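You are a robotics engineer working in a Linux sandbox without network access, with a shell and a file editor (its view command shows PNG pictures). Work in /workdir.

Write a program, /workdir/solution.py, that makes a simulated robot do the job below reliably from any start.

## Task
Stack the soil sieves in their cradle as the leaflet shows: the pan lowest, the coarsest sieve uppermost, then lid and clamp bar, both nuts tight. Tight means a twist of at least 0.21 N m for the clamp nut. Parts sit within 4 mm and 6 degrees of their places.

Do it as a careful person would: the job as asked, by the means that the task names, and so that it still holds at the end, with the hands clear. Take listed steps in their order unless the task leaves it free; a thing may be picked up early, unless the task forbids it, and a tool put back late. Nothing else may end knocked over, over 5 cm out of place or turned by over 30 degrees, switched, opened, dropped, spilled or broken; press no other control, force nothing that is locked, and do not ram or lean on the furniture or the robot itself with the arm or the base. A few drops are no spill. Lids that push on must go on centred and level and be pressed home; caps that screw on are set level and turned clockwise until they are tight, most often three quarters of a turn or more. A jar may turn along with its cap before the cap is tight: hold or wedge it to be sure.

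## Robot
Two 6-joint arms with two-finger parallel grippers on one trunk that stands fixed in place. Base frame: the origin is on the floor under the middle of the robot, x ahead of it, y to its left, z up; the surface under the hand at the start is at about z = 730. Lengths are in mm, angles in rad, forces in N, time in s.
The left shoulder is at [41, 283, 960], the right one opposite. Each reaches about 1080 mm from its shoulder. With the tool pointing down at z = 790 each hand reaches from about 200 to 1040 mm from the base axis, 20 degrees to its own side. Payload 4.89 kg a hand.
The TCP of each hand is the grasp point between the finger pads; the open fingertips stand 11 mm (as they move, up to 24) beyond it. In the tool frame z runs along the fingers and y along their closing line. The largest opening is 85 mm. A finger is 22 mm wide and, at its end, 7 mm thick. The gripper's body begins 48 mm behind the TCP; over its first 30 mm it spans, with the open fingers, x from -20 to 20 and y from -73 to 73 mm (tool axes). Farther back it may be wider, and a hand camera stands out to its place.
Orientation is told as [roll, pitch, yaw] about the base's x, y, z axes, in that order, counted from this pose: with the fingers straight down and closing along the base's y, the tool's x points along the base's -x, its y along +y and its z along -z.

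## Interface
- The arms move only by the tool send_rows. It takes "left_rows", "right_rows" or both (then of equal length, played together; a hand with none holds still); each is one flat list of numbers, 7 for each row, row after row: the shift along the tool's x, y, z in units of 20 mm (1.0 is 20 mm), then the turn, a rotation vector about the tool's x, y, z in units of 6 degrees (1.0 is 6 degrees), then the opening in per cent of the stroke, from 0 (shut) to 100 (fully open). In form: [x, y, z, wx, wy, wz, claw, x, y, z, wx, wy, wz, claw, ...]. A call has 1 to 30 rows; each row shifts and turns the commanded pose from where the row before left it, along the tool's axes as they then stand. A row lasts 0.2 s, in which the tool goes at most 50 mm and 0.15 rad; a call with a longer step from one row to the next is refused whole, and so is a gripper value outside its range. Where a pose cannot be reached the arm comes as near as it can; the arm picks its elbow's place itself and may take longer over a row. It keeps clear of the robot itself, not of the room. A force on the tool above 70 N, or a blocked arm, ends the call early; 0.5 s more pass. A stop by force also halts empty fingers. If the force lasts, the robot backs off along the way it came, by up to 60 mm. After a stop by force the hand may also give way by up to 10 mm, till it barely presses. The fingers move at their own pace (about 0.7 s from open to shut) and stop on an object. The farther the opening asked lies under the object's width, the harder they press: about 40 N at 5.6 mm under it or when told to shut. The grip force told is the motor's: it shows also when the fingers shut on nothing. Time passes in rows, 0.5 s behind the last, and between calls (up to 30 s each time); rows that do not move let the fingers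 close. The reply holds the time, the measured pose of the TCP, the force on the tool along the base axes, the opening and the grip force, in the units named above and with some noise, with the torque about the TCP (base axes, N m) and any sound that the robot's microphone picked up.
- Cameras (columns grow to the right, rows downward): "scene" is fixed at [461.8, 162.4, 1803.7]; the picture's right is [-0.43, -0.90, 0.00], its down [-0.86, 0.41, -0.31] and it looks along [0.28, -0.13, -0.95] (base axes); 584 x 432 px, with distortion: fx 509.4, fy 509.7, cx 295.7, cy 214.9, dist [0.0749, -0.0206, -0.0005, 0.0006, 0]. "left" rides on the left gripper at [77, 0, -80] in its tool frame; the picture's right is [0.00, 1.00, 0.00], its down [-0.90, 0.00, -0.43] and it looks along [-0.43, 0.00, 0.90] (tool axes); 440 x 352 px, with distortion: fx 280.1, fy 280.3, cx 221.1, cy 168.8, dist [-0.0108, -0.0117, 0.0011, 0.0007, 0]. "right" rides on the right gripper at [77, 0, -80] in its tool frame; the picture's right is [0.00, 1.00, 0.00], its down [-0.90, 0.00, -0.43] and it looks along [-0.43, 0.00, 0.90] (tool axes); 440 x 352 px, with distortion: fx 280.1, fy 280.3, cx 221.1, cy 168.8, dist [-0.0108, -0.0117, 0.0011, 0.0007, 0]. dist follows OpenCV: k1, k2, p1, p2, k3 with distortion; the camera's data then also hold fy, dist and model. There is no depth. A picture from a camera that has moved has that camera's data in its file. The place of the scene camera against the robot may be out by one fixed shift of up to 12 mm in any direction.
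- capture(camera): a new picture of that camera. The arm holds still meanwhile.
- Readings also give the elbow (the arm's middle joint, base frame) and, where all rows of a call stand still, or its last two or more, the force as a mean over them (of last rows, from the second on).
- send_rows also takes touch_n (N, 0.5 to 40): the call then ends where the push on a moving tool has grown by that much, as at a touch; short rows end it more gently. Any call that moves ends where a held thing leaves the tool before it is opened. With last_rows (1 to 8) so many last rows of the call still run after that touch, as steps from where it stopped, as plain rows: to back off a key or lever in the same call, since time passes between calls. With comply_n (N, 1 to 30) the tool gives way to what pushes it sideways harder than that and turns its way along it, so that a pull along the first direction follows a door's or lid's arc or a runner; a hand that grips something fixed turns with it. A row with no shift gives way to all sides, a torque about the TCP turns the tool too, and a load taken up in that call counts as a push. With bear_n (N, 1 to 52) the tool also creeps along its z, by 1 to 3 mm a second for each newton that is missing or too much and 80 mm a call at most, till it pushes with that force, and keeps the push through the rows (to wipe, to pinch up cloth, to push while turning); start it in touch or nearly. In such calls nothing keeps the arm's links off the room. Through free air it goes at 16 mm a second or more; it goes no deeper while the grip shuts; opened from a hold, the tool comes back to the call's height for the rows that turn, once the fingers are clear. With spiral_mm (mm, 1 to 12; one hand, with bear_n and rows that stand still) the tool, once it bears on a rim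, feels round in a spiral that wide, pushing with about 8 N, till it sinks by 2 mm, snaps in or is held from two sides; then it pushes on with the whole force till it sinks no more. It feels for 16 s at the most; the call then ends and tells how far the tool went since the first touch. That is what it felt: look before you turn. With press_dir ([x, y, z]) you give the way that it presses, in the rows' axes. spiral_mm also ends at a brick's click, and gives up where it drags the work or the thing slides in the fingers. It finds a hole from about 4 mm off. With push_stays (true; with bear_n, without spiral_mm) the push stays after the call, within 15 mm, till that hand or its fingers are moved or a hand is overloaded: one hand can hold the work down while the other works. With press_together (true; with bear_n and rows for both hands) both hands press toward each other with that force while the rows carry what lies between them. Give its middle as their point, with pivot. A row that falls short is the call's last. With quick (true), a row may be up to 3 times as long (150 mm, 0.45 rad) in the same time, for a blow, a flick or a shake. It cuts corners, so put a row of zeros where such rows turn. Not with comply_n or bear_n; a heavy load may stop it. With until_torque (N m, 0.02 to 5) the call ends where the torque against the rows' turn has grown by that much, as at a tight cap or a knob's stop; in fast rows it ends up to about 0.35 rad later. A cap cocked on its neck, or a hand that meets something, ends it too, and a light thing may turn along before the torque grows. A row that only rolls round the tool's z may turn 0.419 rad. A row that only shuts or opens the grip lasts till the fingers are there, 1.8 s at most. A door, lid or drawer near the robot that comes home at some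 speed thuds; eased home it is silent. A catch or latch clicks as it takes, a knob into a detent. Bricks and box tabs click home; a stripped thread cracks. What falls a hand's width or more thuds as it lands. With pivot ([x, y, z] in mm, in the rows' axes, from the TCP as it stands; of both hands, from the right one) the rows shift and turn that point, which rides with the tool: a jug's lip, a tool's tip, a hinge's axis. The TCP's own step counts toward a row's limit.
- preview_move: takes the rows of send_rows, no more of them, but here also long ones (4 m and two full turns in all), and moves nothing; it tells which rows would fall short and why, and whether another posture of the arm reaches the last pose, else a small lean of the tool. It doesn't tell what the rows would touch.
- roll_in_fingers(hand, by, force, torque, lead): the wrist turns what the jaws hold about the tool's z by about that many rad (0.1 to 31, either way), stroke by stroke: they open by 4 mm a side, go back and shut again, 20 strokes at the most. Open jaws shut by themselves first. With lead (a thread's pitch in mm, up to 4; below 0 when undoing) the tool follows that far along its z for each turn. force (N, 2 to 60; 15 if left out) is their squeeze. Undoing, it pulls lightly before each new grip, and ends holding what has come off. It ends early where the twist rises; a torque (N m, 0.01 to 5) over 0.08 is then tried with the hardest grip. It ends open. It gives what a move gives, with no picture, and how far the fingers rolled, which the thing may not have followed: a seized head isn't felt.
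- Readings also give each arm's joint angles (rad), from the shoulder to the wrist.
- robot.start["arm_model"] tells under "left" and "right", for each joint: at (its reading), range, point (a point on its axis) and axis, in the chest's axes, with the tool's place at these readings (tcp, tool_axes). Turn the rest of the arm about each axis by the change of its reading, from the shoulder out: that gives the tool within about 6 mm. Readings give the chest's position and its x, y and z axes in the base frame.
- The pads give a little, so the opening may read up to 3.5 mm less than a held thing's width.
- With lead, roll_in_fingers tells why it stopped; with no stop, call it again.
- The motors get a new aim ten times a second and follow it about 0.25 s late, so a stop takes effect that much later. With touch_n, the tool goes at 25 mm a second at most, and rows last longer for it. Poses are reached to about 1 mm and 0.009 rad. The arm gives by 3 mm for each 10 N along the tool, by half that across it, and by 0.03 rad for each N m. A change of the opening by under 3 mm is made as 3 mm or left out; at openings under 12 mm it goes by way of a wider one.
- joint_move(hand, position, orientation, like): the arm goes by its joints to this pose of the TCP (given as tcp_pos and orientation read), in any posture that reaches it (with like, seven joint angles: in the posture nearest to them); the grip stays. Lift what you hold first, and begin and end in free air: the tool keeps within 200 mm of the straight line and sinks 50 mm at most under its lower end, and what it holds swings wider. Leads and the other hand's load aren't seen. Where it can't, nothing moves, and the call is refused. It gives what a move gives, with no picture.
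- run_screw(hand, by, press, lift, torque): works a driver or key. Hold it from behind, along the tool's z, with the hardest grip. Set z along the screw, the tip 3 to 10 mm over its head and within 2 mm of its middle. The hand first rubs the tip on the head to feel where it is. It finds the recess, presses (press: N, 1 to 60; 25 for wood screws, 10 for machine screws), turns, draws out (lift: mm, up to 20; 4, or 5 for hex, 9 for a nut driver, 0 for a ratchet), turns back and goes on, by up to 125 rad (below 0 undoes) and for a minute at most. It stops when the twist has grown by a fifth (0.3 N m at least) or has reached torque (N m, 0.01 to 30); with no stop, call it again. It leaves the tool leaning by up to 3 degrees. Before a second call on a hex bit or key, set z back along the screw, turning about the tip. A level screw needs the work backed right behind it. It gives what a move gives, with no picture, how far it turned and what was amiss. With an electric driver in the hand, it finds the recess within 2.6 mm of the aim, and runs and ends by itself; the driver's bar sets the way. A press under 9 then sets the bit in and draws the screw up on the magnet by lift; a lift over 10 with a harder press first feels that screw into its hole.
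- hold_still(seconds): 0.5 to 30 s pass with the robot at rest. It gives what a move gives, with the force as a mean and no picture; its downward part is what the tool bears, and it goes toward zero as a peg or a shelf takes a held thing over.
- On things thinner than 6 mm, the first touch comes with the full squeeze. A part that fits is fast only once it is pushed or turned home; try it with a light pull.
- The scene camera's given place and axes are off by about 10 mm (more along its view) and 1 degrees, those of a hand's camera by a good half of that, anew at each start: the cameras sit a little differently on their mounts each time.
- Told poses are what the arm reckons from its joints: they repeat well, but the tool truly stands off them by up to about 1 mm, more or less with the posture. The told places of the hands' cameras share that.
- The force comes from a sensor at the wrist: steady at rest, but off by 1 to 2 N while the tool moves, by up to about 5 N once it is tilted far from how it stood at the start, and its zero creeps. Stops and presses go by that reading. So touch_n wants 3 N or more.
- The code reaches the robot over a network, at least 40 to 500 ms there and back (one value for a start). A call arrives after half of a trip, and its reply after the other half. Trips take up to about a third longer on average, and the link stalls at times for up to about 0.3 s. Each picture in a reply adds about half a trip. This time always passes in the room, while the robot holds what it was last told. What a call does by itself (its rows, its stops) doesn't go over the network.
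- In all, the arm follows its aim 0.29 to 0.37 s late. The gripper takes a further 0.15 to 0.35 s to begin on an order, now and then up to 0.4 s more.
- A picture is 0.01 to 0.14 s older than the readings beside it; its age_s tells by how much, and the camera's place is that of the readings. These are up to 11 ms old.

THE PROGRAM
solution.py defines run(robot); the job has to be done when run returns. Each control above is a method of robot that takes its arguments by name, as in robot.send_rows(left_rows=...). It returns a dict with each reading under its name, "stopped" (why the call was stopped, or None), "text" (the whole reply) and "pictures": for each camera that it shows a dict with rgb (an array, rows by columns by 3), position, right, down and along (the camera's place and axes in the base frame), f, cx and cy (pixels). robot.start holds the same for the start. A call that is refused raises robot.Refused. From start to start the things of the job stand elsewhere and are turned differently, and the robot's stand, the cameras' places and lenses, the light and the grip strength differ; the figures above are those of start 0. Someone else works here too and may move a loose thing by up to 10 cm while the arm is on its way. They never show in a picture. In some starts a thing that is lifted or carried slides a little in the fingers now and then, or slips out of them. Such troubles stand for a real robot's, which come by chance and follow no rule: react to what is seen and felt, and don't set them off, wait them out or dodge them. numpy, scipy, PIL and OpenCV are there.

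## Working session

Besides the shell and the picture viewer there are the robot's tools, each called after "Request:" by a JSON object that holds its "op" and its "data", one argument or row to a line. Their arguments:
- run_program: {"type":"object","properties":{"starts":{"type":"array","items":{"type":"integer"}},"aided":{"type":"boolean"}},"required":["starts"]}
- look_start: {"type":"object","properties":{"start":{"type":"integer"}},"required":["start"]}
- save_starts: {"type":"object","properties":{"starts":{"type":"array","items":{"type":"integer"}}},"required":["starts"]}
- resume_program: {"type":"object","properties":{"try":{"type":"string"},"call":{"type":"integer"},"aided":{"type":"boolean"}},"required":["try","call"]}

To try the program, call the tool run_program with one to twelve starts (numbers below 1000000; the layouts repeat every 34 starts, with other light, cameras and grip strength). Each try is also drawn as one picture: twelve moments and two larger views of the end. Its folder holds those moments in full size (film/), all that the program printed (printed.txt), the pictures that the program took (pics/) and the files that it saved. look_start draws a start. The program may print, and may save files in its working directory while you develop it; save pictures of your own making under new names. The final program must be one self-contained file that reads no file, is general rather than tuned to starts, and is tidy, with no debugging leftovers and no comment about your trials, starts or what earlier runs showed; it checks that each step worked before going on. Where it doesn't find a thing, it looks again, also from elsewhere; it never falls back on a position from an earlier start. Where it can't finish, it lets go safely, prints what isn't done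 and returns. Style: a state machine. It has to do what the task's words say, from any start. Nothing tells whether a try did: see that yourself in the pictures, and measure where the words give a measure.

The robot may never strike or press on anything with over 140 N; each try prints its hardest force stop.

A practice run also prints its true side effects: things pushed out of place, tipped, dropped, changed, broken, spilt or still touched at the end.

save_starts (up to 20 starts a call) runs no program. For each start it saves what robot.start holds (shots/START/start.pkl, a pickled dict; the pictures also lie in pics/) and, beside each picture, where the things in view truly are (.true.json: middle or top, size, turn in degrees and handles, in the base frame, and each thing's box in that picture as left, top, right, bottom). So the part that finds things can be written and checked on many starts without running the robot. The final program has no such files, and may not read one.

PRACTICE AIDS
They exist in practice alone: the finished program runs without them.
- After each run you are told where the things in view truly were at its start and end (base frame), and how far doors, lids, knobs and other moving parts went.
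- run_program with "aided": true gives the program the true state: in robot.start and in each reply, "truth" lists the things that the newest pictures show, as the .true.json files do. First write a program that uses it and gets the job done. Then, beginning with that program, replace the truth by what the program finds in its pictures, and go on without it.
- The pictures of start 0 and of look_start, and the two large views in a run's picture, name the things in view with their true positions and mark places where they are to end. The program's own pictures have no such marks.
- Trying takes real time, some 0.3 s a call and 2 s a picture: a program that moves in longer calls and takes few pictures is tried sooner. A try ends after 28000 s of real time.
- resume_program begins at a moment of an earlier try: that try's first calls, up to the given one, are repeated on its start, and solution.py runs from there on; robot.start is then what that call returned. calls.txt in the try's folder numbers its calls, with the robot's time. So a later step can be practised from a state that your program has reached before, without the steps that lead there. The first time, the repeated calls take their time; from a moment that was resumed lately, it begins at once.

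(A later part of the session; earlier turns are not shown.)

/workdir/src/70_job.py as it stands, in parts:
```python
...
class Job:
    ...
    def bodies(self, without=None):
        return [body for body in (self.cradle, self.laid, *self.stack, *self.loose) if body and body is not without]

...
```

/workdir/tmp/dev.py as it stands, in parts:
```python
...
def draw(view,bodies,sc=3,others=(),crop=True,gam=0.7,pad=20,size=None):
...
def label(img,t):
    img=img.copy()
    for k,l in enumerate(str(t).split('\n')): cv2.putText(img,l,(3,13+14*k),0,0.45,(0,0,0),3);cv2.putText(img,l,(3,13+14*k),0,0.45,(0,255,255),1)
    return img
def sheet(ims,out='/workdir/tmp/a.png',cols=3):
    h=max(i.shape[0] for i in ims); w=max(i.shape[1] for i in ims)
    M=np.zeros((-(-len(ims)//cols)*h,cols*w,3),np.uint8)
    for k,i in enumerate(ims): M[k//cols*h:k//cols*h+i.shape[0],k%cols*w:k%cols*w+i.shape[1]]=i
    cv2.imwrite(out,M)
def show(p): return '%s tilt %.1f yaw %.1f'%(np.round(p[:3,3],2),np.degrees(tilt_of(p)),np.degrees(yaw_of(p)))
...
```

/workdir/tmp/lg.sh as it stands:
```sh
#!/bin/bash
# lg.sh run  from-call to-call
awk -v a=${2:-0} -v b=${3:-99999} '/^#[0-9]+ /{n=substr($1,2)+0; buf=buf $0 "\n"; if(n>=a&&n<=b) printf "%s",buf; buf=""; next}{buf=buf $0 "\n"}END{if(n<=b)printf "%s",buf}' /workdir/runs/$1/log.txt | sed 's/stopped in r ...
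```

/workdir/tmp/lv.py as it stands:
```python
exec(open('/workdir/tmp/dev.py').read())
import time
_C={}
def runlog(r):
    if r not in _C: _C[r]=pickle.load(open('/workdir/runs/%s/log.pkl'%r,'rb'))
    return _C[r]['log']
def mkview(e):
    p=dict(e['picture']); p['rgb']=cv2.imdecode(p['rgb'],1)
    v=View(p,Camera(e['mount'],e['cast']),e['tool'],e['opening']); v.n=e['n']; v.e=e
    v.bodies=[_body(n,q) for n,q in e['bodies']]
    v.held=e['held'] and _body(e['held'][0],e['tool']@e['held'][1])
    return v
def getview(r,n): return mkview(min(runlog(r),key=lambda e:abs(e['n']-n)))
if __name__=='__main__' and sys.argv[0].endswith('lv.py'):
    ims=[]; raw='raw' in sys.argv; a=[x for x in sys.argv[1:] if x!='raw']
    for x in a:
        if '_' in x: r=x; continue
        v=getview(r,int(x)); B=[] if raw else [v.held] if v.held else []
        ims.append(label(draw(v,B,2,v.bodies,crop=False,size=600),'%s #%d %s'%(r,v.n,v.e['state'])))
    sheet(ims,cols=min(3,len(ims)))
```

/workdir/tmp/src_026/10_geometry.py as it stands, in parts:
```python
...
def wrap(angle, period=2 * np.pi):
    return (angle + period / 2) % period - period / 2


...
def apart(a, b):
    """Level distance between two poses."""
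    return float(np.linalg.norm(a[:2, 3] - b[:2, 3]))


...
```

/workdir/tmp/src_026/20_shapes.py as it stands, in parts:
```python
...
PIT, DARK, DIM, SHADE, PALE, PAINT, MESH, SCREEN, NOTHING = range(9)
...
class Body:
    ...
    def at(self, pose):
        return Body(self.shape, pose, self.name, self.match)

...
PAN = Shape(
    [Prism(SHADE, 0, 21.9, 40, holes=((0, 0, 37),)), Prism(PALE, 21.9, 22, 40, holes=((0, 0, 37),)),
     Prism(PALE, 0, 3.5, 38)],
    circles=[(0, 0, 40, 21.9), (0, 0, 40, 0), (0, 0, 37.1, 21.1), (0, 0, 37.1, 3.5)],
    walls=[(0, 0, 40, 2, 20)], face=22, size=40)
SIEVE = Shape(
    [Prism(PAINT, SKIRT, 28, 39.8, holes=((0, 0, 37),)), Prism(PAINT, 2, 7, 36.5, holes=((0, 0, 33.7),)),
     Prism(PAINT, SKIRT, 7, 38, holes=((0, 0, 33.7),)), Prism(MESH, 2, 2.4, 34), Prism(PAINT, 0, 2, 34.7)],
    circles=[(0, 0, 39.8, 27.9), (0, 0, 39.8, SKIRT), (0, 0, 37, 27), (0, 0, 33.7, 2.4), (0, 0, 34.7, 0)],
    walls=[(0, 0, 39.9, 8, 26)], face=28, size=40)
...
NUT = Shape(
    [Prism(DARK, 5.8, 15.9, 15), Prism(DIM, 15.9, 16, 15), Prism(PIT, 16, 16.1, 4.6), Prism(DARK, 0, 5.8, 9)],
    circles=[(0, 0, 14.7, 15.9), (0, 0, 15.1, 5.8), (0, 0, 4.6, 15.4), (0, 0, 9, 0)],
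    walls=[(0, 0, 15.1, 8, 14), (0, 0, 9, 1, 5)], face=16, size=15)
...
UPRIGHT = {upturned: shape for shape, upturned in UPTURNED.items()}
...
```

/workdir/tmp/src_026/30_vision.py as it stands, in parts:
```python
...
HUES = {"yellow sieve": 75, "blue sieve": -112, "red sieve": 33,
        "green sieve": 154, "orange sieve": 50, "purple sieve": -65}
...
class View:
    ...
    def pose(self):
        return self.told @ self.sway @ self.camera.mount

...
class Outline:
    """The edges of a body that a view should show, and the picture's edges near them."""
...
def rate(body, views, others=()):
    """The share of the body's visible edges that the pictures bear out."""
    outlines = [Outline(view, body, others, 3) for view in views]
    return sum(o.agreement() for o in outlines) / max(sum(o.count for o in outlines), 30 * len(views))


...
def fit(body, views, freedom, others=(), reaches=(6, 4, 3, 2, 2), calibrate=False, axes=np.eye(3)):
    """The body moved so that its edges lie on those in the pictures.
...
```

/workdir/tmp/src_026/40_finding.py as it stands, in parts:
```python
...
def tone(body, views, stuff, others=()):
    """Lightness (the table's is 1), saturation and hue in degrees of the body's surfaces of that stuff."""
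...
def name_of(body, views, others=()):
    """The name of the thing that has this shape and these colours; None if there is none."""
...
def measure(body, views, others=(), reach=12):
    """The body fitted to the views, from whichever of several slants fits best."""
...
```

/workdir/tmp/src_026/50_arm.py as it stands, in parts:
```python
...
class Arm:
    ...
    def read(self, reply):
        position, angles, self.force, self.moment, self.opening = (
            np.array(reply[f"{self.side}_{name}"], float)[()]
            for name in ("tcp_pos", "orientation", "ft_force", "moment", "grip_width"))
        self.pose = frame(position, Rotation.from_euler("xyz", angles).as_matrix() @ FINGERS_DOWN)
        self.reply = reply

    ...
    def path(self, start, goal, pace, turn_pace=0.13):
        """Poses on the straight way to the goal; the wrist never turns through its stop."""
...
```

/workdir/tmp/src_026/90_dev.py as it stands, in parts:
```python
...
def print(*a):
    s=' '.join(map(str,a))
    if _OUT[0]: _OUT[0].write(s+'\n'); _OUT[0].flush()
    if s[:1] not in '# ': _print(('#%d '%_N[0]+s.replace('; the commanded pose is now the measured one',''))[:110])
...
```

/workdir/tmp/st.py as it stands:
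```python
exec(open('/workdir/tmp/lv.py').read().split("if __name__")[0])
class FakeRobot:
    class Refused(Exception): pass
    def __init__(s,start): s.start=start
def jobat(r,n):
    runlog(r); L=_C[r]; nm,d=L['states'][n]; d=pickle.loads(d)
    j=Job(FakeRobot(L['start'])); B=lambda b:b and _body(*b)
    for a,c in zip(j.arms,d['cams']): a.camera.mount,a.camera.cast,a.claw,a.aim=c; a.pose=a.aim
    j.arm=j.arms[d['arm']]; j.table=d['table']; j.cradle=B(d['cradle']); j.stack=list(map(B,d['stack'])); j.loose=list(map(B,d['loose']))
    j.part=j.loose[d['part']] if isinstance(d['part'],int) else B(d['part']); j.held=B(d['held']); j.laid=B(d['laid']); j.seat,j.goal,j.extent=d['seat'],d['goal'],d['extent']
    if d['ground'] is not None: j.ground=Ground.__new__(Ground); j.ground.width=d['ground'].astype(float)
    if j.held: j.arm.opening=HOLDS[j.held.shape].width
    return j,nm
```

```bash
cd /workdir; W=170 tmp/lg.sh 026_start4 560 760; for r in 0 2 4 7 8 9 11 13 17 19 20 22; do echo == $r; grep -E "NO \[|None|none|SET_ASIDE|UPTURNED|False|SEARCH|DRAW_CRADLE" runs/026_start$r/log.txt | cut -c1-100 | head -12; done
```

```text
 climb at [812.8 137.9 811.3]
#564 t1124 c0 l carry -> LINE_UP goal [775.4 -7.6 923.3] t2.8 y-21 twist 0 slack 53
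 base cradle shift [-0.2 0.2 0. ] m0.56
#570 t1124 c1 l line_up -> SET_DOWN held [ -0.4 0.3 -22.4] t2.8 y0 m0.85 w34.0
 ! #573 [775.2 -7.3 926.3] F[-0.3 0.7 -1. ] w34.0: : touch
 ! #574 [775.4 -7.5 925.8] F[ 1.1 1.7 -2.1] w34.0: : touch
 height 2.4 off [0.1 0.3] F[ 1.1 1.7 -2.1]
#571 t1135 c0 l set_down -> LINE_UP 
 base cradle shift [-0.1 0.2 0. ] m0.50
#575 t1135 c1 l line_up -> SET_DOWN held [ -0.3 0.1 -22.4] t4.8 y0 m0.84 w34.0
 ! #578 [776.1 -8.9 949.8] F[ 0.1 1.6 -1.3] w34.0: : touch
 ! #579 [776.2 -8.1 946.2] F[-0.9 2.4 -1.7] w34.0: : touch
 ! #580 [776.2 -8.1 924.7] F[-0.3 0.6 0.6] w34.0: : touch
 height 1.4 off [ 0.3 -0.2] F[-0.3 0.6 0.6]
#576 t1148 c0 l set_down -> CHECK 
 seen bar: [774.4 -7.4 900.7] t0.0 y-21 m0.89 (3 views)
#582 t1170 c2 r check -> CHOOSE cradle [774. -6.7 730. ] t0.0 y159 m0.86
#594 t1170 c0 r choose -> INSPECT ======== nut
 seen nut: [ 905.9 -175.4 738.6] t1.5 y-0 m0.85 (2 views)
#594 t1182 c2 r inspect -> GRASP 
 grip [ 906.4 -174.9 767.7] t1.5 y-30 rel tilt 0 twist -38 slack 39 gap 19
 seen nut: NO [597, 600, 604]
#600 t1192 c1 r grasp -> SEARCH 
 look_for nut: [ 906.5 -175.4 738.3] t0.2 y0 m0.89
#604 t1208 c18 r search -> CHOOSE nut(926,-232)0.91 nut(906,-175)0.89
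#614 t1208 c0 r choose -> INSPECT ======== nut
 seen nut: [ 906.3 -175.5 738.5] t1.4 y-0 m0.84 (2 views)
#614 t1237 c2 r inspect -> GRASP 
 grip [ 906.8 -175. 767.6] t1.4 y-30 rel tilt 0 twist -38 slack 39 gap 19
 seen nut: NO [617, 620, 624]
#620 t1245 c1 r grasp -> SEARCH 
 look_for nut: [ 906.4 -175.6 738.9] t0.2 y0 m0.88
#624 t1260 c18 r search -> CHOOSE nut(926,-232)0.91 nut(906,-175)0.88
#633 t1260 c0 r choose -> INSPECT ======== nut
 seen nut: [ 906.1 -175.5 738.5] t1.4 y-0 m0.83 (2 views)
#633 t1290 c2 r inspect -> GRASP 
 grip [ 906.6 -175. 767.6] t1.4 y-30 rel tilt 0 twist -38 slack 39 gap 19
 seen nut: NO [636, 639, 643]
#639 t1297 c1 r grasp -> SEARCH 
 look_for nut: [ 906.5 -175.5 738.5] t0.8 y-0 m0.88
#643 t1314 c16 r search -> CHOOSE nut(926,-232)0.91 nut(906,-175)0.88
#653 t1314 c0 r choose -> INSPECT ======== nut
 seen nut: [ 906.2 -175.4 738.7] t1.2 y-0 m0.84 (2 views)
#653 t1341 c2 r inspect -> GRASP 
 grip [ 906.4 -174.9 767.9] t1.2 y-30 rel tilt 0 twist -38 slack 41 gap 19
 seen nut: NO [656, 659, 663]
#659 t1348 c1 r grasp -> SEARCH 
 look_for nut: [ 906.5 -175.5 738.5] t0.6 y-0 m0.88
#663 t1363 c20 r search -> CHOOSE nut(926,-232)0.91 nut(906,-175)0.88
#672 t1363 c0 r choose -> INSPECT ======== nut
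 seen nut: [ 906. -175.4 738.4] t1.4 y-0 m0.85 (2 views)
#672 t1392 c2 r inspect -> GRASP 
 grip [ 906.5 -174.9 767.5] t1.4 y-30 rel tilt 0 twist -38 slack 40 gap 19
 seen nut: NO [674, 677, 681]
#677 t1400 c1 r grasp -> SEARCH 
 look_for nut: [ 906.3 -175.5 738.6] t0.6 y-0 m0.90
#681 t1417 c15 r search -> CHOOSE nut(926,-232)0.91 nut(906,-175)0.90
#692 t1417 c0 r choose -> INSPECT ======== nut
 seen nut: [ 906.1 -175.4 738.5] t1.6 y-0 m0.83 (2 views)
#692 t1443 c2 r inspect -> GRASP 
 grip [ 906.7 -175. 767.6] t1.6 y-30 rel tilt 0 twist -38 slack 38 gap 19
 seen nut: NO [695, 698, 702]
#698 t1451 c1 r grasp -> SEARCH 
 look_for nut: [ 906.5 -175.3 738.3] t0.1 y1 m0.88
#702 t1466 c18 r search -> CHOOSE nut(926,-232)0.91 nut(906,-175)0.88
#711 t1466 c0 r choose -> INSPECT ======== nut
 seen nut: [ 906.1 -175.5 738.5] t1.7 y0 m0.85 (2 views)
#711 t1492 c1 r inspect -> GRASP 
 grip [ 906.7 -174.9 767.6] t1.7 y-30 rel tilt 0 twist -37 slack 38 gap 19
 seen nut: NO [713, 716, 720]
#716 t1499 c1 r grasp -> SEARCH 
 look_for nut: [ 906.5 -175.4 738.4] t0.4 y-0 m0.89
#720 t1515 c13 r search -> CHOOSE nut(926,-232)0.91 nut(906,-175)0.89
#730 t1515 c0 r choose -> INSPECT ======== nut
 seen nut: [ 906.5 -175.3 738.3] t0.8 y-0 m0.83 (2 views)
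#730 t1540 c2 r inspect -> GRASP 
 grip [ 906.7 -174.9 767.4] t0.8 y-30 rel tilt 0 twist -38 slack 42 gap 19
 seen nut: NO [733, 736, 740]
#736 t1547 c1 r grasp -> SEARCH 
 look_for nut: [ 906.5 -175.4 738.5] t0.4 y-0 m0.90
#740 t1563 c15 r search -> CHOOSE nut(926,-232)0.91 nut(906,-175)0.90
#750 t1563 c0 r choose -> INSPECT ======== nut
 seen nut: [ 906.2 -175.4 738.5] t1.2 y-0 m0.83 (2 views)
#750 t1587 c2 r inspect -> GRASP 
 grip [ 906.6 -174.9 767.6] t1.2 y-30 rel tilt 0 twist -38 slack 40 gap 19
 seen nut: NO [753, 755, 759]
#755 t1595 c1 r grasp -> SEARCH 
 look_for nut: [ 906.4 -175.3 738.5] t0.3 y0 m0.88
#759 t1612 c18 r search -> CHOOSE nut(926,-232)0.91 nut(906,-175)0.88
== 0
#321 t542 c0 l recover -> SEARCH 
== 2
#69 t92 c0 r choose -> DRAW_CRADLE ======== pan
#435 t777 c2 l grasp -> SET_ASIDE held [  0.3   0.3 -25.3] t0.2 y-0 m0.74 w34.7
      seen bar: NO [466, 469, 473]
#469 t826 c1 l grasp -> SEARCH 
== 4
#67 t101 c0 r choose -> DRAW_CRADLE ======== pan
#117 t220 c0 l choose -> DRAW_CRADLE ======== pan
#169 t317 c0 l choose -> DRAW_CRADLE ======== pan
      seen pan: NO [222, 225, 229]
#225 t433 c1 l grasp -> SEARCH 
      seen nut: NO [597, 600, 604]
#600 t1192 c1 r grasp -> SEARCH 
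      seen nut: NO [617, 620, 624]
#620 t1245 c1 r grasp -> SEARCH 
      seen nut: NO [636, 639, 643]
#639 t1297 c1 r grasp -> SEARCH 
      seen nut: NO [656, 659, 663]
== 7
#68 t85 c0 r choose -> DRAW_CRADLE ======== pan
#118 t190 c0 l choose -> DRAW_CRADLE ======== pan
#168 t270 c0 l choose -> DRAW_CRADLE ======== pan
      seen pan: NO [220, 223, 227]
#223 t364 c1 l grasp -> SEARCH 
#661 t1253 c1 r line_up -> SET_ASIDE held [  0.2  -0.1 -29.7] t0.8 y0 m0.90 w30.0
== 8
#66 t77 c0 r choose -> DRAW_CRADLE ======== pan
      seen bar: NO [421, 425, 429]
#425 t699 c1 l grasp -> SEARCH 
== 9
#65 t81 c0 r choose -> DRAW_CRADLE ======== pan
#116 t194 c0 r choose -> DRAW_CRADLE ======== pan
#167 t279 c0 r choose -> DRAW_CRADLE ======== pan
== 11
#69 t100 c0 r choose -> DRAW_CRADLE ======== pan
#408 t751 c0 r recover -> SEARCH 
== 13
== 17
#67 t99 c0 r choose -> DRAW_CRADLE ======== pan
== 19
#66 t87 c0 r choose -> DRAW_CRADLE ======== pan
#114 t191 c0 l choose -> DRAW_CRADLE ======== pan
== 20
#64 t90 c0 r choose -> DRAW_CRADLE ======== pan
== 22
```

```bash
cd /workdir; cat > tmp/c23.py <<'E'
exec(open('/workdir/tmp/st.py').read())
ims=[]
for r,n,ns in (('026_start4',600,(597,600,604)),('026_start4',225,(222,225,229)),('026_start7',223,(220,223,227)),('026_start2',469,(466,469,473)),('026_start8',425,(421,425,429))):
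    runlog(r); j,nm=jobat(r,n); V=[getview(r,k) for k in ns]; p=j.part; O=j.bodies(p); f=measure(p,V,O)
    print(r,nm,p.name,show(p.pose),'->',show(f.pose),round(f.match,2),[round(rate(f,[v],O),2) for v in V],[Outline(v,f,O,3).count for v in V],name_of(f,V,O),tone(f,V,[DARK,DIM] if p.name=='nut' else [PALE,SHADE],O))
    ims.append(label(draw(V[2],[p],3,O,crop=False,size=600),r+' %d'%ns[2]))
sheet(ims)
E
python3 tmp/c23.py; W=150 tmp/lg.sh 026_start7 640 665;  W=150 tmp/lg.sh 026_start4 60 225
```

```text
026_start4 grasp nut [ 905.87 -175.4   738.56] tilt 1.5 yaw -0.0 -> [ 905.9  -175.39  738.62] tilt 1.4 yaw -0.3 0.86 [0.85, 0.85, 0.88] [90, 91, 90] None (np.float64(0.5704349436560255), np.float64(0.027833491410366045), np.float64(-72.22379579371416))
026_start4 grasp pan [819.97 322.94 737.86] tilt 0.3 yaw -0.0 -> [819.98 322.94 737.86] tilt 0.3 yaw -0.0 0.5 [0.78, 0.71, 0.03] [229, 227, 233] pan (np.float64(0.8994797536153883), np.float64(0.026990903988442807), np.float64(-103.57888260423))
026_start7 grasp pan [826.1  308.24 737.9 ] tilt 0.3 yaw 0.0 -> [826.11 308.24 737.9 ] tilt 0.3 yaw 0.0 0.53 [0.79, 0.77, 0.04] [233, 232, 235] pan (np.float64(0.8764595128823537), np.float64(0.048454542742397494), np.float64(-124.28274180815345))
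026_start2 grasp bar [900.38 279.79 738.03] tilt 0.7 yaw 0.0 -> [900.4  279.79 738.05] tilt 0.6 yaw -0.0 0.58 [0.82, 0.73, 0.12] [215, 215, 180] bar (np.float64(1.163141223818654), np.float64(0.03283747740205142), np.float64(-93.19824035027494))
026_start8 grasp bar [995.86 315.7  737.46] tilt 5.1 yaw 160.6 -> [995.87 315.7  737.46] tilt 5.1 yaw 160.6 0.59 [0.85, 0.76, 0.11] [215, 215, 189] bar (np.float64(1.0648345181917056), np.float64(0.025539259319019757), np.float64(-35.040518691653986))
#640 t1216 c0 r choose -> INSPECT ======== nut
 seen nut: [ 725.2 -316.9 738.2] t1.7 y-0 m0.82 (2 views)
#640 t1227 c2 r inspect -> GRASP 
 grip [ 725.3 -316. 767.3] t1.7 y-0 rel tilt 0 twist 2 slack 253 gap 209
 seen nut: [ 725. -316.7 738.2] t1.6 y-0 m0.84 (3 views)
 feel_in True off [-0.5 -0. 0.1] w30.0 F[-0.4 1.3 1.4]
#646 t1242 c1 r grasp -> CARRY held [ 0.2 -0.1 -29.4] t0.8 y0 m0.92 w30.0
 climb at [ 802.1 -166.7 815.5]
#655 t1253 c1 r carry -> LINE_UP goal [826.2 -2.8 949.9] t0.0 y21 twist 2 slack 21
 base cradle shift [-0.4 -0.1 -0. ] m0.15
#661 t1253 c1 r line_up -> SET_ASIDE held [ 0.2 -0.1 -29.7] t0.8 y0 m0.90 w30.0
 ! #667 [ 854.9 -124.6 759.4] F[-0.7 1.5 1.8] w30.0: : touch
 height -0.4 off [0.2 0.4] F[-0.7 1.5 1.8]
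#662 t1270 c2 r set_aside -> CHECK 
#67 t101 c29 r take_stock -> CHOOSE red(846,-388)0.92 yel(703,-205)0.92 ora(828,-224)0.88 gre(655,348)0.87 blu(817,206)0.87 pur(654,207)0.85 bar(937,3
#67 t101 c0 r choose -> DRAW_CRADLE ======== pan
 tow ('right', -1, 0.8, array([-95.3, -55. , 0. ]))
 ! #73 [871.2 -49. 792.5] F[-0.8 0.2 -1.1] w0.0: : the held thing left the tool
#67 t153 c1 r draw_cradle -> CALIBRATE cradle [816.5 -19.4 730. ] t0.0 y160 m0.87
#76 t220 c4 l calibrate -> CHOOSE cradle [836.9 -11.5 730. ] t0.0 y167 m0.90 mounts [ 0.8 -0.9 5.5] [ -0.6 -3.4 -12.7]
#117 t220 c0 l choose -> DRAW_CRADLE ======== pan
 tow ('right', -1, 0.8, array([-67.6, -18.1, 0. ]))
 ! #126 [827.3 -51.2 792.1] F[-0.5 0.6 -1.1] w0.0: : the held thing left the tool
#117 t252 c1 r draw_cradle -> CALIBRATE cradle [775.1 -16.3 730. ] t0.0 y155 m0.90
#129 t317 c3 l calibrate -> CHOOSE cradle [795.6 -11.4 730. ] t0.0 y162 m0.91 mounts [ 0.5 -1.1 5.4] [ -0.6 -3.6 -12.8]
#169 t317 c0 l choose -> DRAW_CRADLE ======== pan
 tow ('right', -1, 0.8, array([-30., 0., 0.]))
#169 t348 c1 r draw_cradle -> CALIBRATE cradle [770.3 -9.7 730. ] t0.0 y158 m0.91
#180 t412 c3 l calibrate -> CHOOSE cradle [773.9 -6.8 730. ] t0.0 y159 m0.90 mounts [ 0.8 -1. 5.4] [ -0.5 -3.6 -12.9]
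#219 t412 c0 l choose -> INSPECT ======== pan
 seen pan: [820. 322.9 737.9] t0.3 y-0 m0.75 (2 views)
#219 t425 c2 l inspect -> GRASP 
 grip [820. 323. 759.9] t0.3 y-0 rel tilt 0 twist -3 slack 161 gap 15
 seen pan: NO [222, 225, 229]
#225 t433 c1 l grasp -> SEARCH 
```

View /workdir/tmp/a.png

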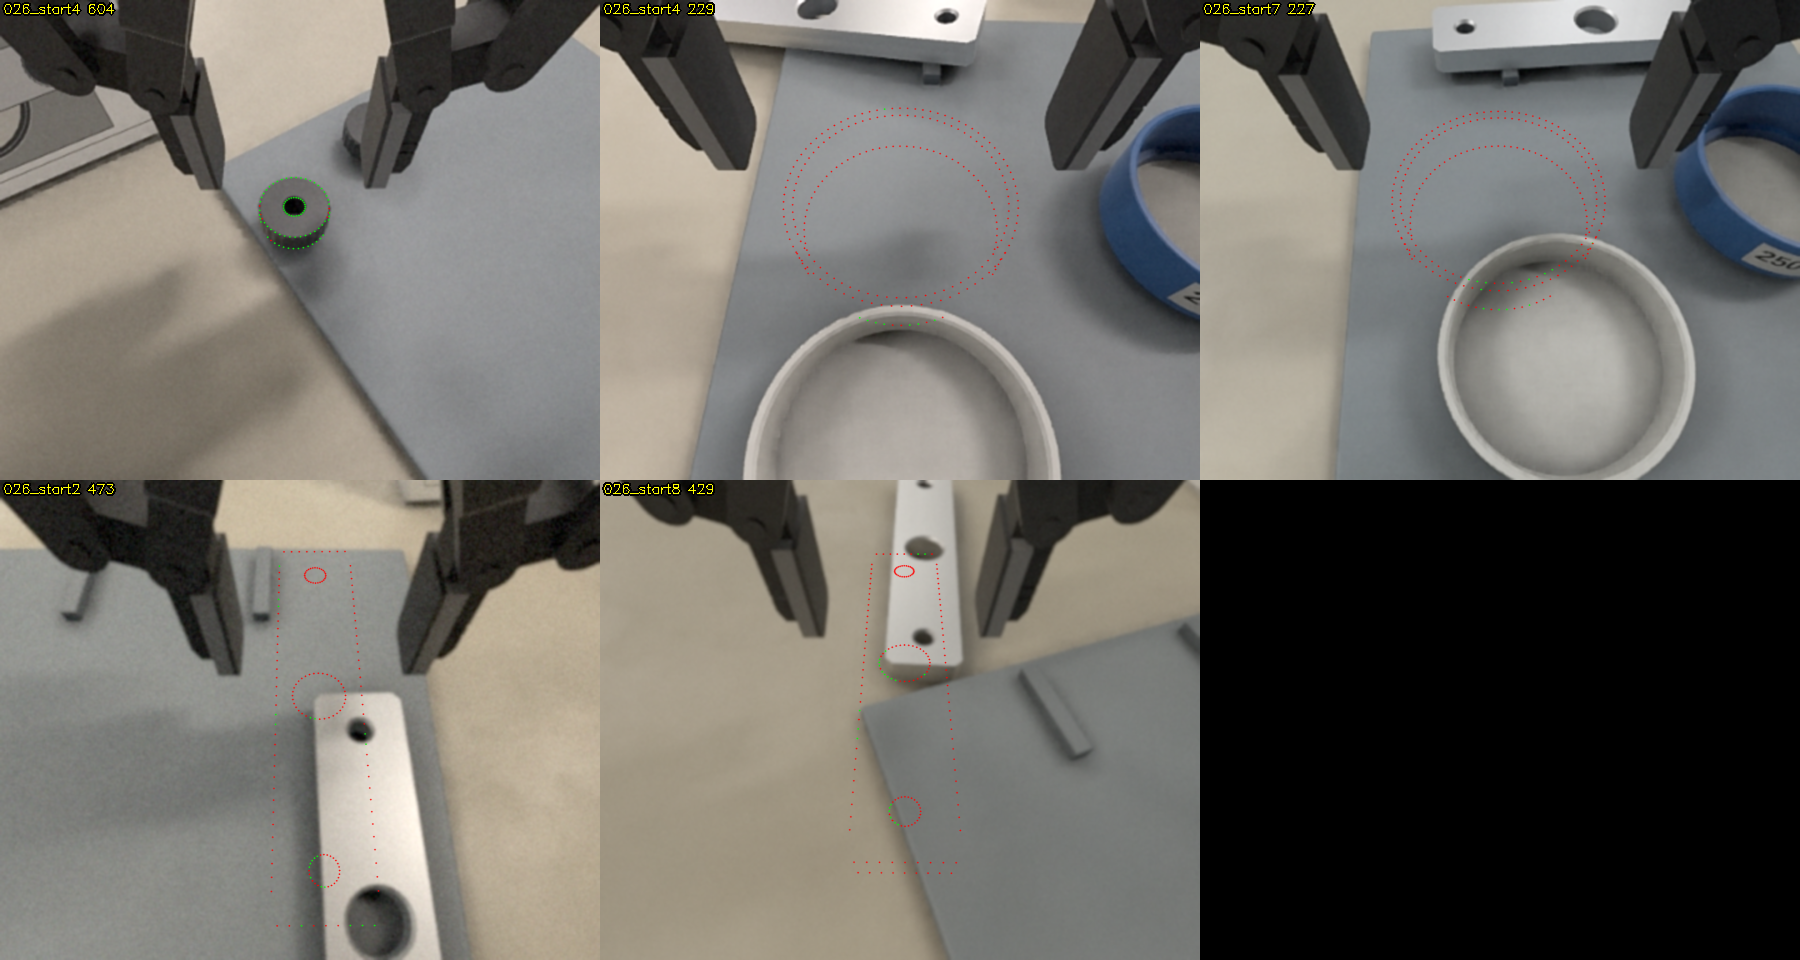

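```bash
cd /workdir; grep -h -A3 "tow (" runs/026_start*/log.txt | cut -c1-120 | grep -v "^--" | sed 's/mounts.*//' ; cat > tmp/c24.py <<'E'
exec(open('/workdir/tmp/st.py').read())
import os
R={}
for r in sorted(os.listdir('runs')):
    if r[:3] not in('019','023','026') or not os.path.exists('runs/%s/log.pkl'%r): continue
    L=runlog(r); S=_C[r]['states']; ns=sorted(S)
    for a,b in zip(ns,ns[1:]):
        E=[e for e in L if a<e['n']<=b]
        if not E: continue
        if E[0]['state']=='line_up':
            j,_=jobat(r,a); v=mkview(E[0]); j.arm.pose=E[0]['tool']
            if not j.held: continue
            H=j.held.at(j.arm.pose@j.held.pose)
            for nm,base in (('cradle',j.cradle),('top',j.stack and j.stack[min(len(j.stack),9)-1])):
                if not base: continue
                O=[*j.bodies(base),H]; s=fit(base,[v],(1.5,1.5,1e-3,1e-5,1e-5,0.01),O,(6,4,3,2,2))
                R.setdefault(('line',j.held.name.split()[-1],nm),[]).append((s.match,Outline(v,s,O,3).count,apart(s.pose,base.pose)))
        if E[0]['state']=='inspect':
            j2,_=jobat(r,b); p=j2.part
            if not p or S[b][0]!='grasp': continue
            V=[mkview(e) for e in E]+[mkview(e) for e in L if b<e['n']<b+7 and e['state']=='grasp'][:1]; O=j2.bodies(p)
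            for v in V:
                m=rate(p,[v],O)
                if m<.3: continue
                sh=UPRIGHT.get(p.shape,p.shape)
                for st in ({SIEVE:[[PAINT]],NUT:[[DARK,DIM],[DARK]],PAN:[[SHADE]]}.get(sh,[[PALE]])):
                    l,s,h=tone(p,[v],st,O); R.setdefault(('tone',p.name,str(st)),[]).append((l,s,wrap(h-HUES.get(p.name,h),360),m))
    del _C[r]
np.set_printoptions(precision=2)
for k in sorted(R): A=np.array(R[k]); print(k,len(A),'min',A.min(0),'p5',np.percentile(A,5,axis=0),'max',A.max(0))
E
time python3 tmp/c24.py
```

```text
      tow ('right', 1, 0, array([-60.6,  35. ,   0. ]))
#69 t151 c1 r draw_cradle -> CALIBRATE cradle [796.3 -16.3 730. ] t0.0 y102 m0.90
#78 t210 c3 l calibrate -> CHOOSE cradle [803.6 -16.9 730. ] t0.0 y102 m0.89 
#118 t210 c0 l choose -> INSPECT ======== pan
      tow ('right', 1, 0, array([-103.9,   60. ,    0. ]))
      ! #73 [747.9  27.9 790.5] F[-1.2  0.3  1.3] w0.0: stopped in row 24 (right hand): the held thing left the tool
#67 t154 c1 r draw_cradle -> CALIBRATE cradle [791.1 -29.4 730. ] t0.0 y120 m0.91
#76 t215 c3 l calibrate -> CHOOSE cradle [806.2 -33.6 730. ] t0.0 y116 m0.87 
      tow ('right', -1, 0, array([-30.,  52.,   0.]))
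      ! #72 [ 808.8 -126.9  789.3] F[-6.9  4.8  1.5] w8.1: stopped in row 10 (right hand): touch
#66 t136 c1 r draw_cradle -> CALIBRATE cradle [795.2 -65.5 730. ] t0.0 y111 m0.88
#75 t191 c3 l calibrate -> CHOOSE cradle [798.4 -65.6 730. ] t0.0 y112 m0.89 
      tow ('right', -1, 0, array([-7.8, 29. ,  0. ]))
#114 t218 c1 r draw_cradle -> CALIBRATE cradle [791.3 -42.2 730. ] t0.0 y113 m0.89
#126 t274 c3 l calibrate -> CHOOSE cradle [792.5 -42.  730. ] t0.0 y112 m0.89 
#164 t274 c0 l choose -> INSPECT ======== pan
      tow ('right', -1, -0.4, array([ -65. , -112.6,    0. ]))
#69 t142 c1 r draw_cradle -> CALIBRATE cradle [745.3 -28.8 730. ] t0.0 y35 m0.88
#78 t198 c3 l calibrate -> CHOOSE cradle [747.6 -27.8 730. ] t0.0 y38 m0.85 
#117 t198 c0 l choose -> INSPECT ======== pan
      tow ('left', 1, 0, array([-30.,   0.,   0.]))
#64 t144 c1 l draw_cradle -> CALIBRATE cradle [752.3  29.2 730. ] t0.0 y92 m0.89
#76 t200 c3 r calibrate -> CHOOSE cradle [756.  29. 730.] t0.0 y90 m0.89 
#113 t174 c0 l choose -> INSPECT ======== pan
      tow ('right', -1, 0.8, array([-95.3, -55. ,   0. ]))
      ! #73 [871.2 -49.  792.5] F[-0.8  0.2 -1.1] w0.0: stopped in row 15 (right hand): the held thing left the tool
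#67 t153 c1 r draw_cradle -> CALIBRATE cradle [816.5 -19.4 730. ] t0.0 y160 m0.87
#76 t220 c4 l calibrate -> CHOOSE cradle [836.9 -11.5 730. ] t0.0 y167 m0.90 
      tow ('right', -1, 0.8, array([-67.6, -18.1,   0. ]))
      ! #126 [827.3 -51.2 792.1] F[-0.5  0.6 -1.1] w0.0: stopped in row 15 (right hand): the held thing left the tool
#117 t252 c1 r draw_cradle -> CALIBRATE cradle [775.1 -16.3 730. ] t0.0 y155 m0.90
#129 t317 c3 l calibrate -> CHOOSE cradle [795.6 -11.4 730. ] t0.0 y162 m0.91 
      tow ('right', -1, 0.8, array([-30.,   0.,   0.]))
#169 t348 c1 r draw_cradle -> CALIBRATE cradle [770.3  -9.7 730. ] t0.0 y158 m0.91
#180 t412 c3 l calibrate -> CHOOSE cradle [773.9  -6.8 730. ] t0.0 y159 m0.90 
#219 t412 c0 l choose -> INSPECT ======== pan
      tow ('right', -1, 0, array([-125.6,  -33.6,    0. ]))
      ! #74 [729.6 -41.3 791.9] F[-1.  1.  0.] w0.0: stopped in row 16 (right hand): the held thing left the tool
#68 t135 c1 r draw_cradle -> CALIBRATE cradle [801.6 -17.3 730. ] t0.0 y21 m0.84
#77 t190 c3 l calibrate -> CHOOSE cradle [828.  -12.2 730. ] t0.0 y24 m0.89 
      tow ('right', -1, 0, array([-80.,   0.,   0.]))
      ! #126 [679.  -39.3 791.6] F[-1.4  1.  -0.4] w0.0: stopped in row 16 (right hand): the held thing left the tool
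#118 t216 c1 r draw_cradle -> CALIBRATE cradle [752.8 -21.8 730. ] t0.0 y16 m0.89
#129 t270 c3 l calibrate -> CHOOSE cradle [782.2 -19.1 730. ] t0.0 y18 m0.88 
      tow ('right', -1, 0, array([-30.,   0.,   0.]))
#168 t295 c1 r draw_cradle -> CALIBRATE cradle [756.1 -22.7 730. ] t0.0 y16 m0.88
#180 t346 c3 l calibrate -> CHOOSE cradle [762.7 -22.1 730. ] t0.0 y17 m0.88 
#217 t346 c0 l choose -> INSPECT ======== pan
      tow ('right', 1, 0, array([-35. ,  60.6,   0. ]))
#66 t127 c1 r draw_cradle -> CALIBRATE cradle [785.5 -40.2 730. ] t0.0 y78 m0.89
#75 t177 c3 l calibrate -> CHOOSE cradle [791.2 -41.8 730. ] t0.0 y79 m0.85 
#113 t177 c0 l choose -> INSPECT ======== pan
      tow ('left', 1, 0, array([-138.6,  -80. ,    0. ]))
      ! #74 [721.7  38.7 790.6] F[-0.3 -0.1 -0.8] w0.0: stopped in row 20 (left hand): the held thing left the tool
#65 t139 c1 l draw_cradle -> CALIBRATE cradle [797.8  27.7 730. ] t0.0 y170 m0.87
#77 t194 c3 r calibrate -> CHOOSE cradle [827.2  33.2 730. ] t0.0 y167 m0.87 
      tow ('left', 1, 0, array([-96.6, -25.9,   0. ]))
      ! #125 [681.2  29.  791.4] F[ 0.   0.4 -1.2] w0.0: stopped in row 16 (left hand): the held thing left the tool
#116 t222 c1 l draw_cradle -> CALIBRATE cradle [756.7  25.7 730. ] t0.0 y176 m0.87
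#128 t279 c3 r calibrate -> CHOOSE cradle [788.6  27.5 730. ] t0.0 y174 m0.87 
      tow ('left', 1, 0, array([-58. , -15.5,   0. ]))
#167 t306 c1 l draw_cradle -> CALIBRATE cradle [733.5  20.  730. ] t0.0 y179 m0.87
#178 t362 c3 r calibrate -> CHOOSE cradle [746.8  20.5 730. ] t0.0 y179 m0.87 
#217 t338 c0 l choose -> INSPECT ======== pan
('line', 'bar', 'cradle') 31 min [ 0.5  22.    0.11] p5 [ 0.54 24.    0.15] max [ 0.95 72.    1.06]
('line', 'bar', 'top') 31 min [ 0.36 13.    0.16] p5 [ 0.53 28.5   0.25] max [ 0.94 41.    1.22]
('line', 'lid', 'cradle') 24 min [  0.81 147.     0.07] p5 [  0.87 156.45   0.17] max [  0.96 183.     1.07]
('line', 'lid', 'top') 24 min [ 0.66 26.    0.12] p5 [ 0.7  34.15  0.14] max [ 0.92 43.    1.1 ]
('line', 'nut', 'cradle') 52 min [0.15 7.   0.04] p5 [ 0.64 24.5   0.06] max [  0.98 233.     0.99]
('line', 'nut', 'top') 52 min [ 0.76 39.    0.05] p5 [ 0.76 53.1   0.13] max [  0.93 146.     1.2 ]
('line', 'pan', 'cradle') 21 min [  0.79 156.     0.04] p5 [  0.8  160.     0.04] max [  0.93 191.     1.26]
('line', 'sieve', 'cradle') 140 min [  0.76 142.     0.02] p5 [  0.82 154.     0.08] max [  0.95 202.     1.24]
('line', 'sieve', 'top') 140 min [ 0.62 28.    0.05] p5 [ 0.77 35.    0.14] max [ 0.96 73.    1.29]
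('tone', 'bar', '[4]') 100 min [0.98 0.01 0.   0.61] p5 [1.06 0.02 0.   0.74] max [2.07 0.05 0.   0.94]
('tone', 'blue sieve', '[5]') 81 min [ 0.25  0.6  -0.33  0.67] p5 [0.27 0.63 0.34 0.81] max [0.46 0.77 4.93 0.96]
('tone', 'green sieve', '[5]') 81 min [ 0.18  0.39 -3.08  0.72] p5 [ 0.2   0.48 -0.7   0.76] max [0.39 0.62 6.56 0.93]
('tone', 'lid', '[4]') 90 min [1.03 0.01 0.   0.61] p5 [1.07 0.01 0.   0.66] max [1.43 0.02 0.   0.87]
('tone', 'nut', '[1, 2]') 202 min [0.18 0.01 0.   0.57] p5 [0.26 0.02 0.   0.75] max [0.74 0.06 0.   0.9 ]
('tone', 'nut', '[1]') 202 min [0.11 0.   0.   0.57] p5 [0.15 0.01 0.   0.75] max [0.36 0.16 0.   0.9 ]
('tone', 'orange sieve', '[5]') 83 min [0.27 0.85 0.86 0.78] p5 [0.3  0.89 1.58 0.83] max [0.49 1.1  5.56 0.95]
('tone', 'pan', '[3]') 85 min [0.52 0.01 0.   0.54] p5 [0.57 0.02 0.   0.67] max [0.94 0.06 0.   0.85]
('tone', 'purple sieve', '[5]') 90 min [ 0.22  0.29 -2.95  0.69] p5 [ 0.26  0.43 -1.48  0.74] max [0.56 0.55 5.06 0.89]
('tone', 'red sieve', '[5]') 84 min [ 0.16  0.82 -0.45  0.76] p5 [ 0.19  0.87 -0.08  0.82] max [0.37 1.22 2.39 0.97]
('tone', 'yellow sieve', '[5]') 83 min [ 0.37  0.75 -0.7   0.81] p5 [ 0.39  0.78 -0.28  0.85] max [0.57 0.95 2.46 0.97]
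real	0m37.988s
user	0m36.707s
sys	0m0.477s
```

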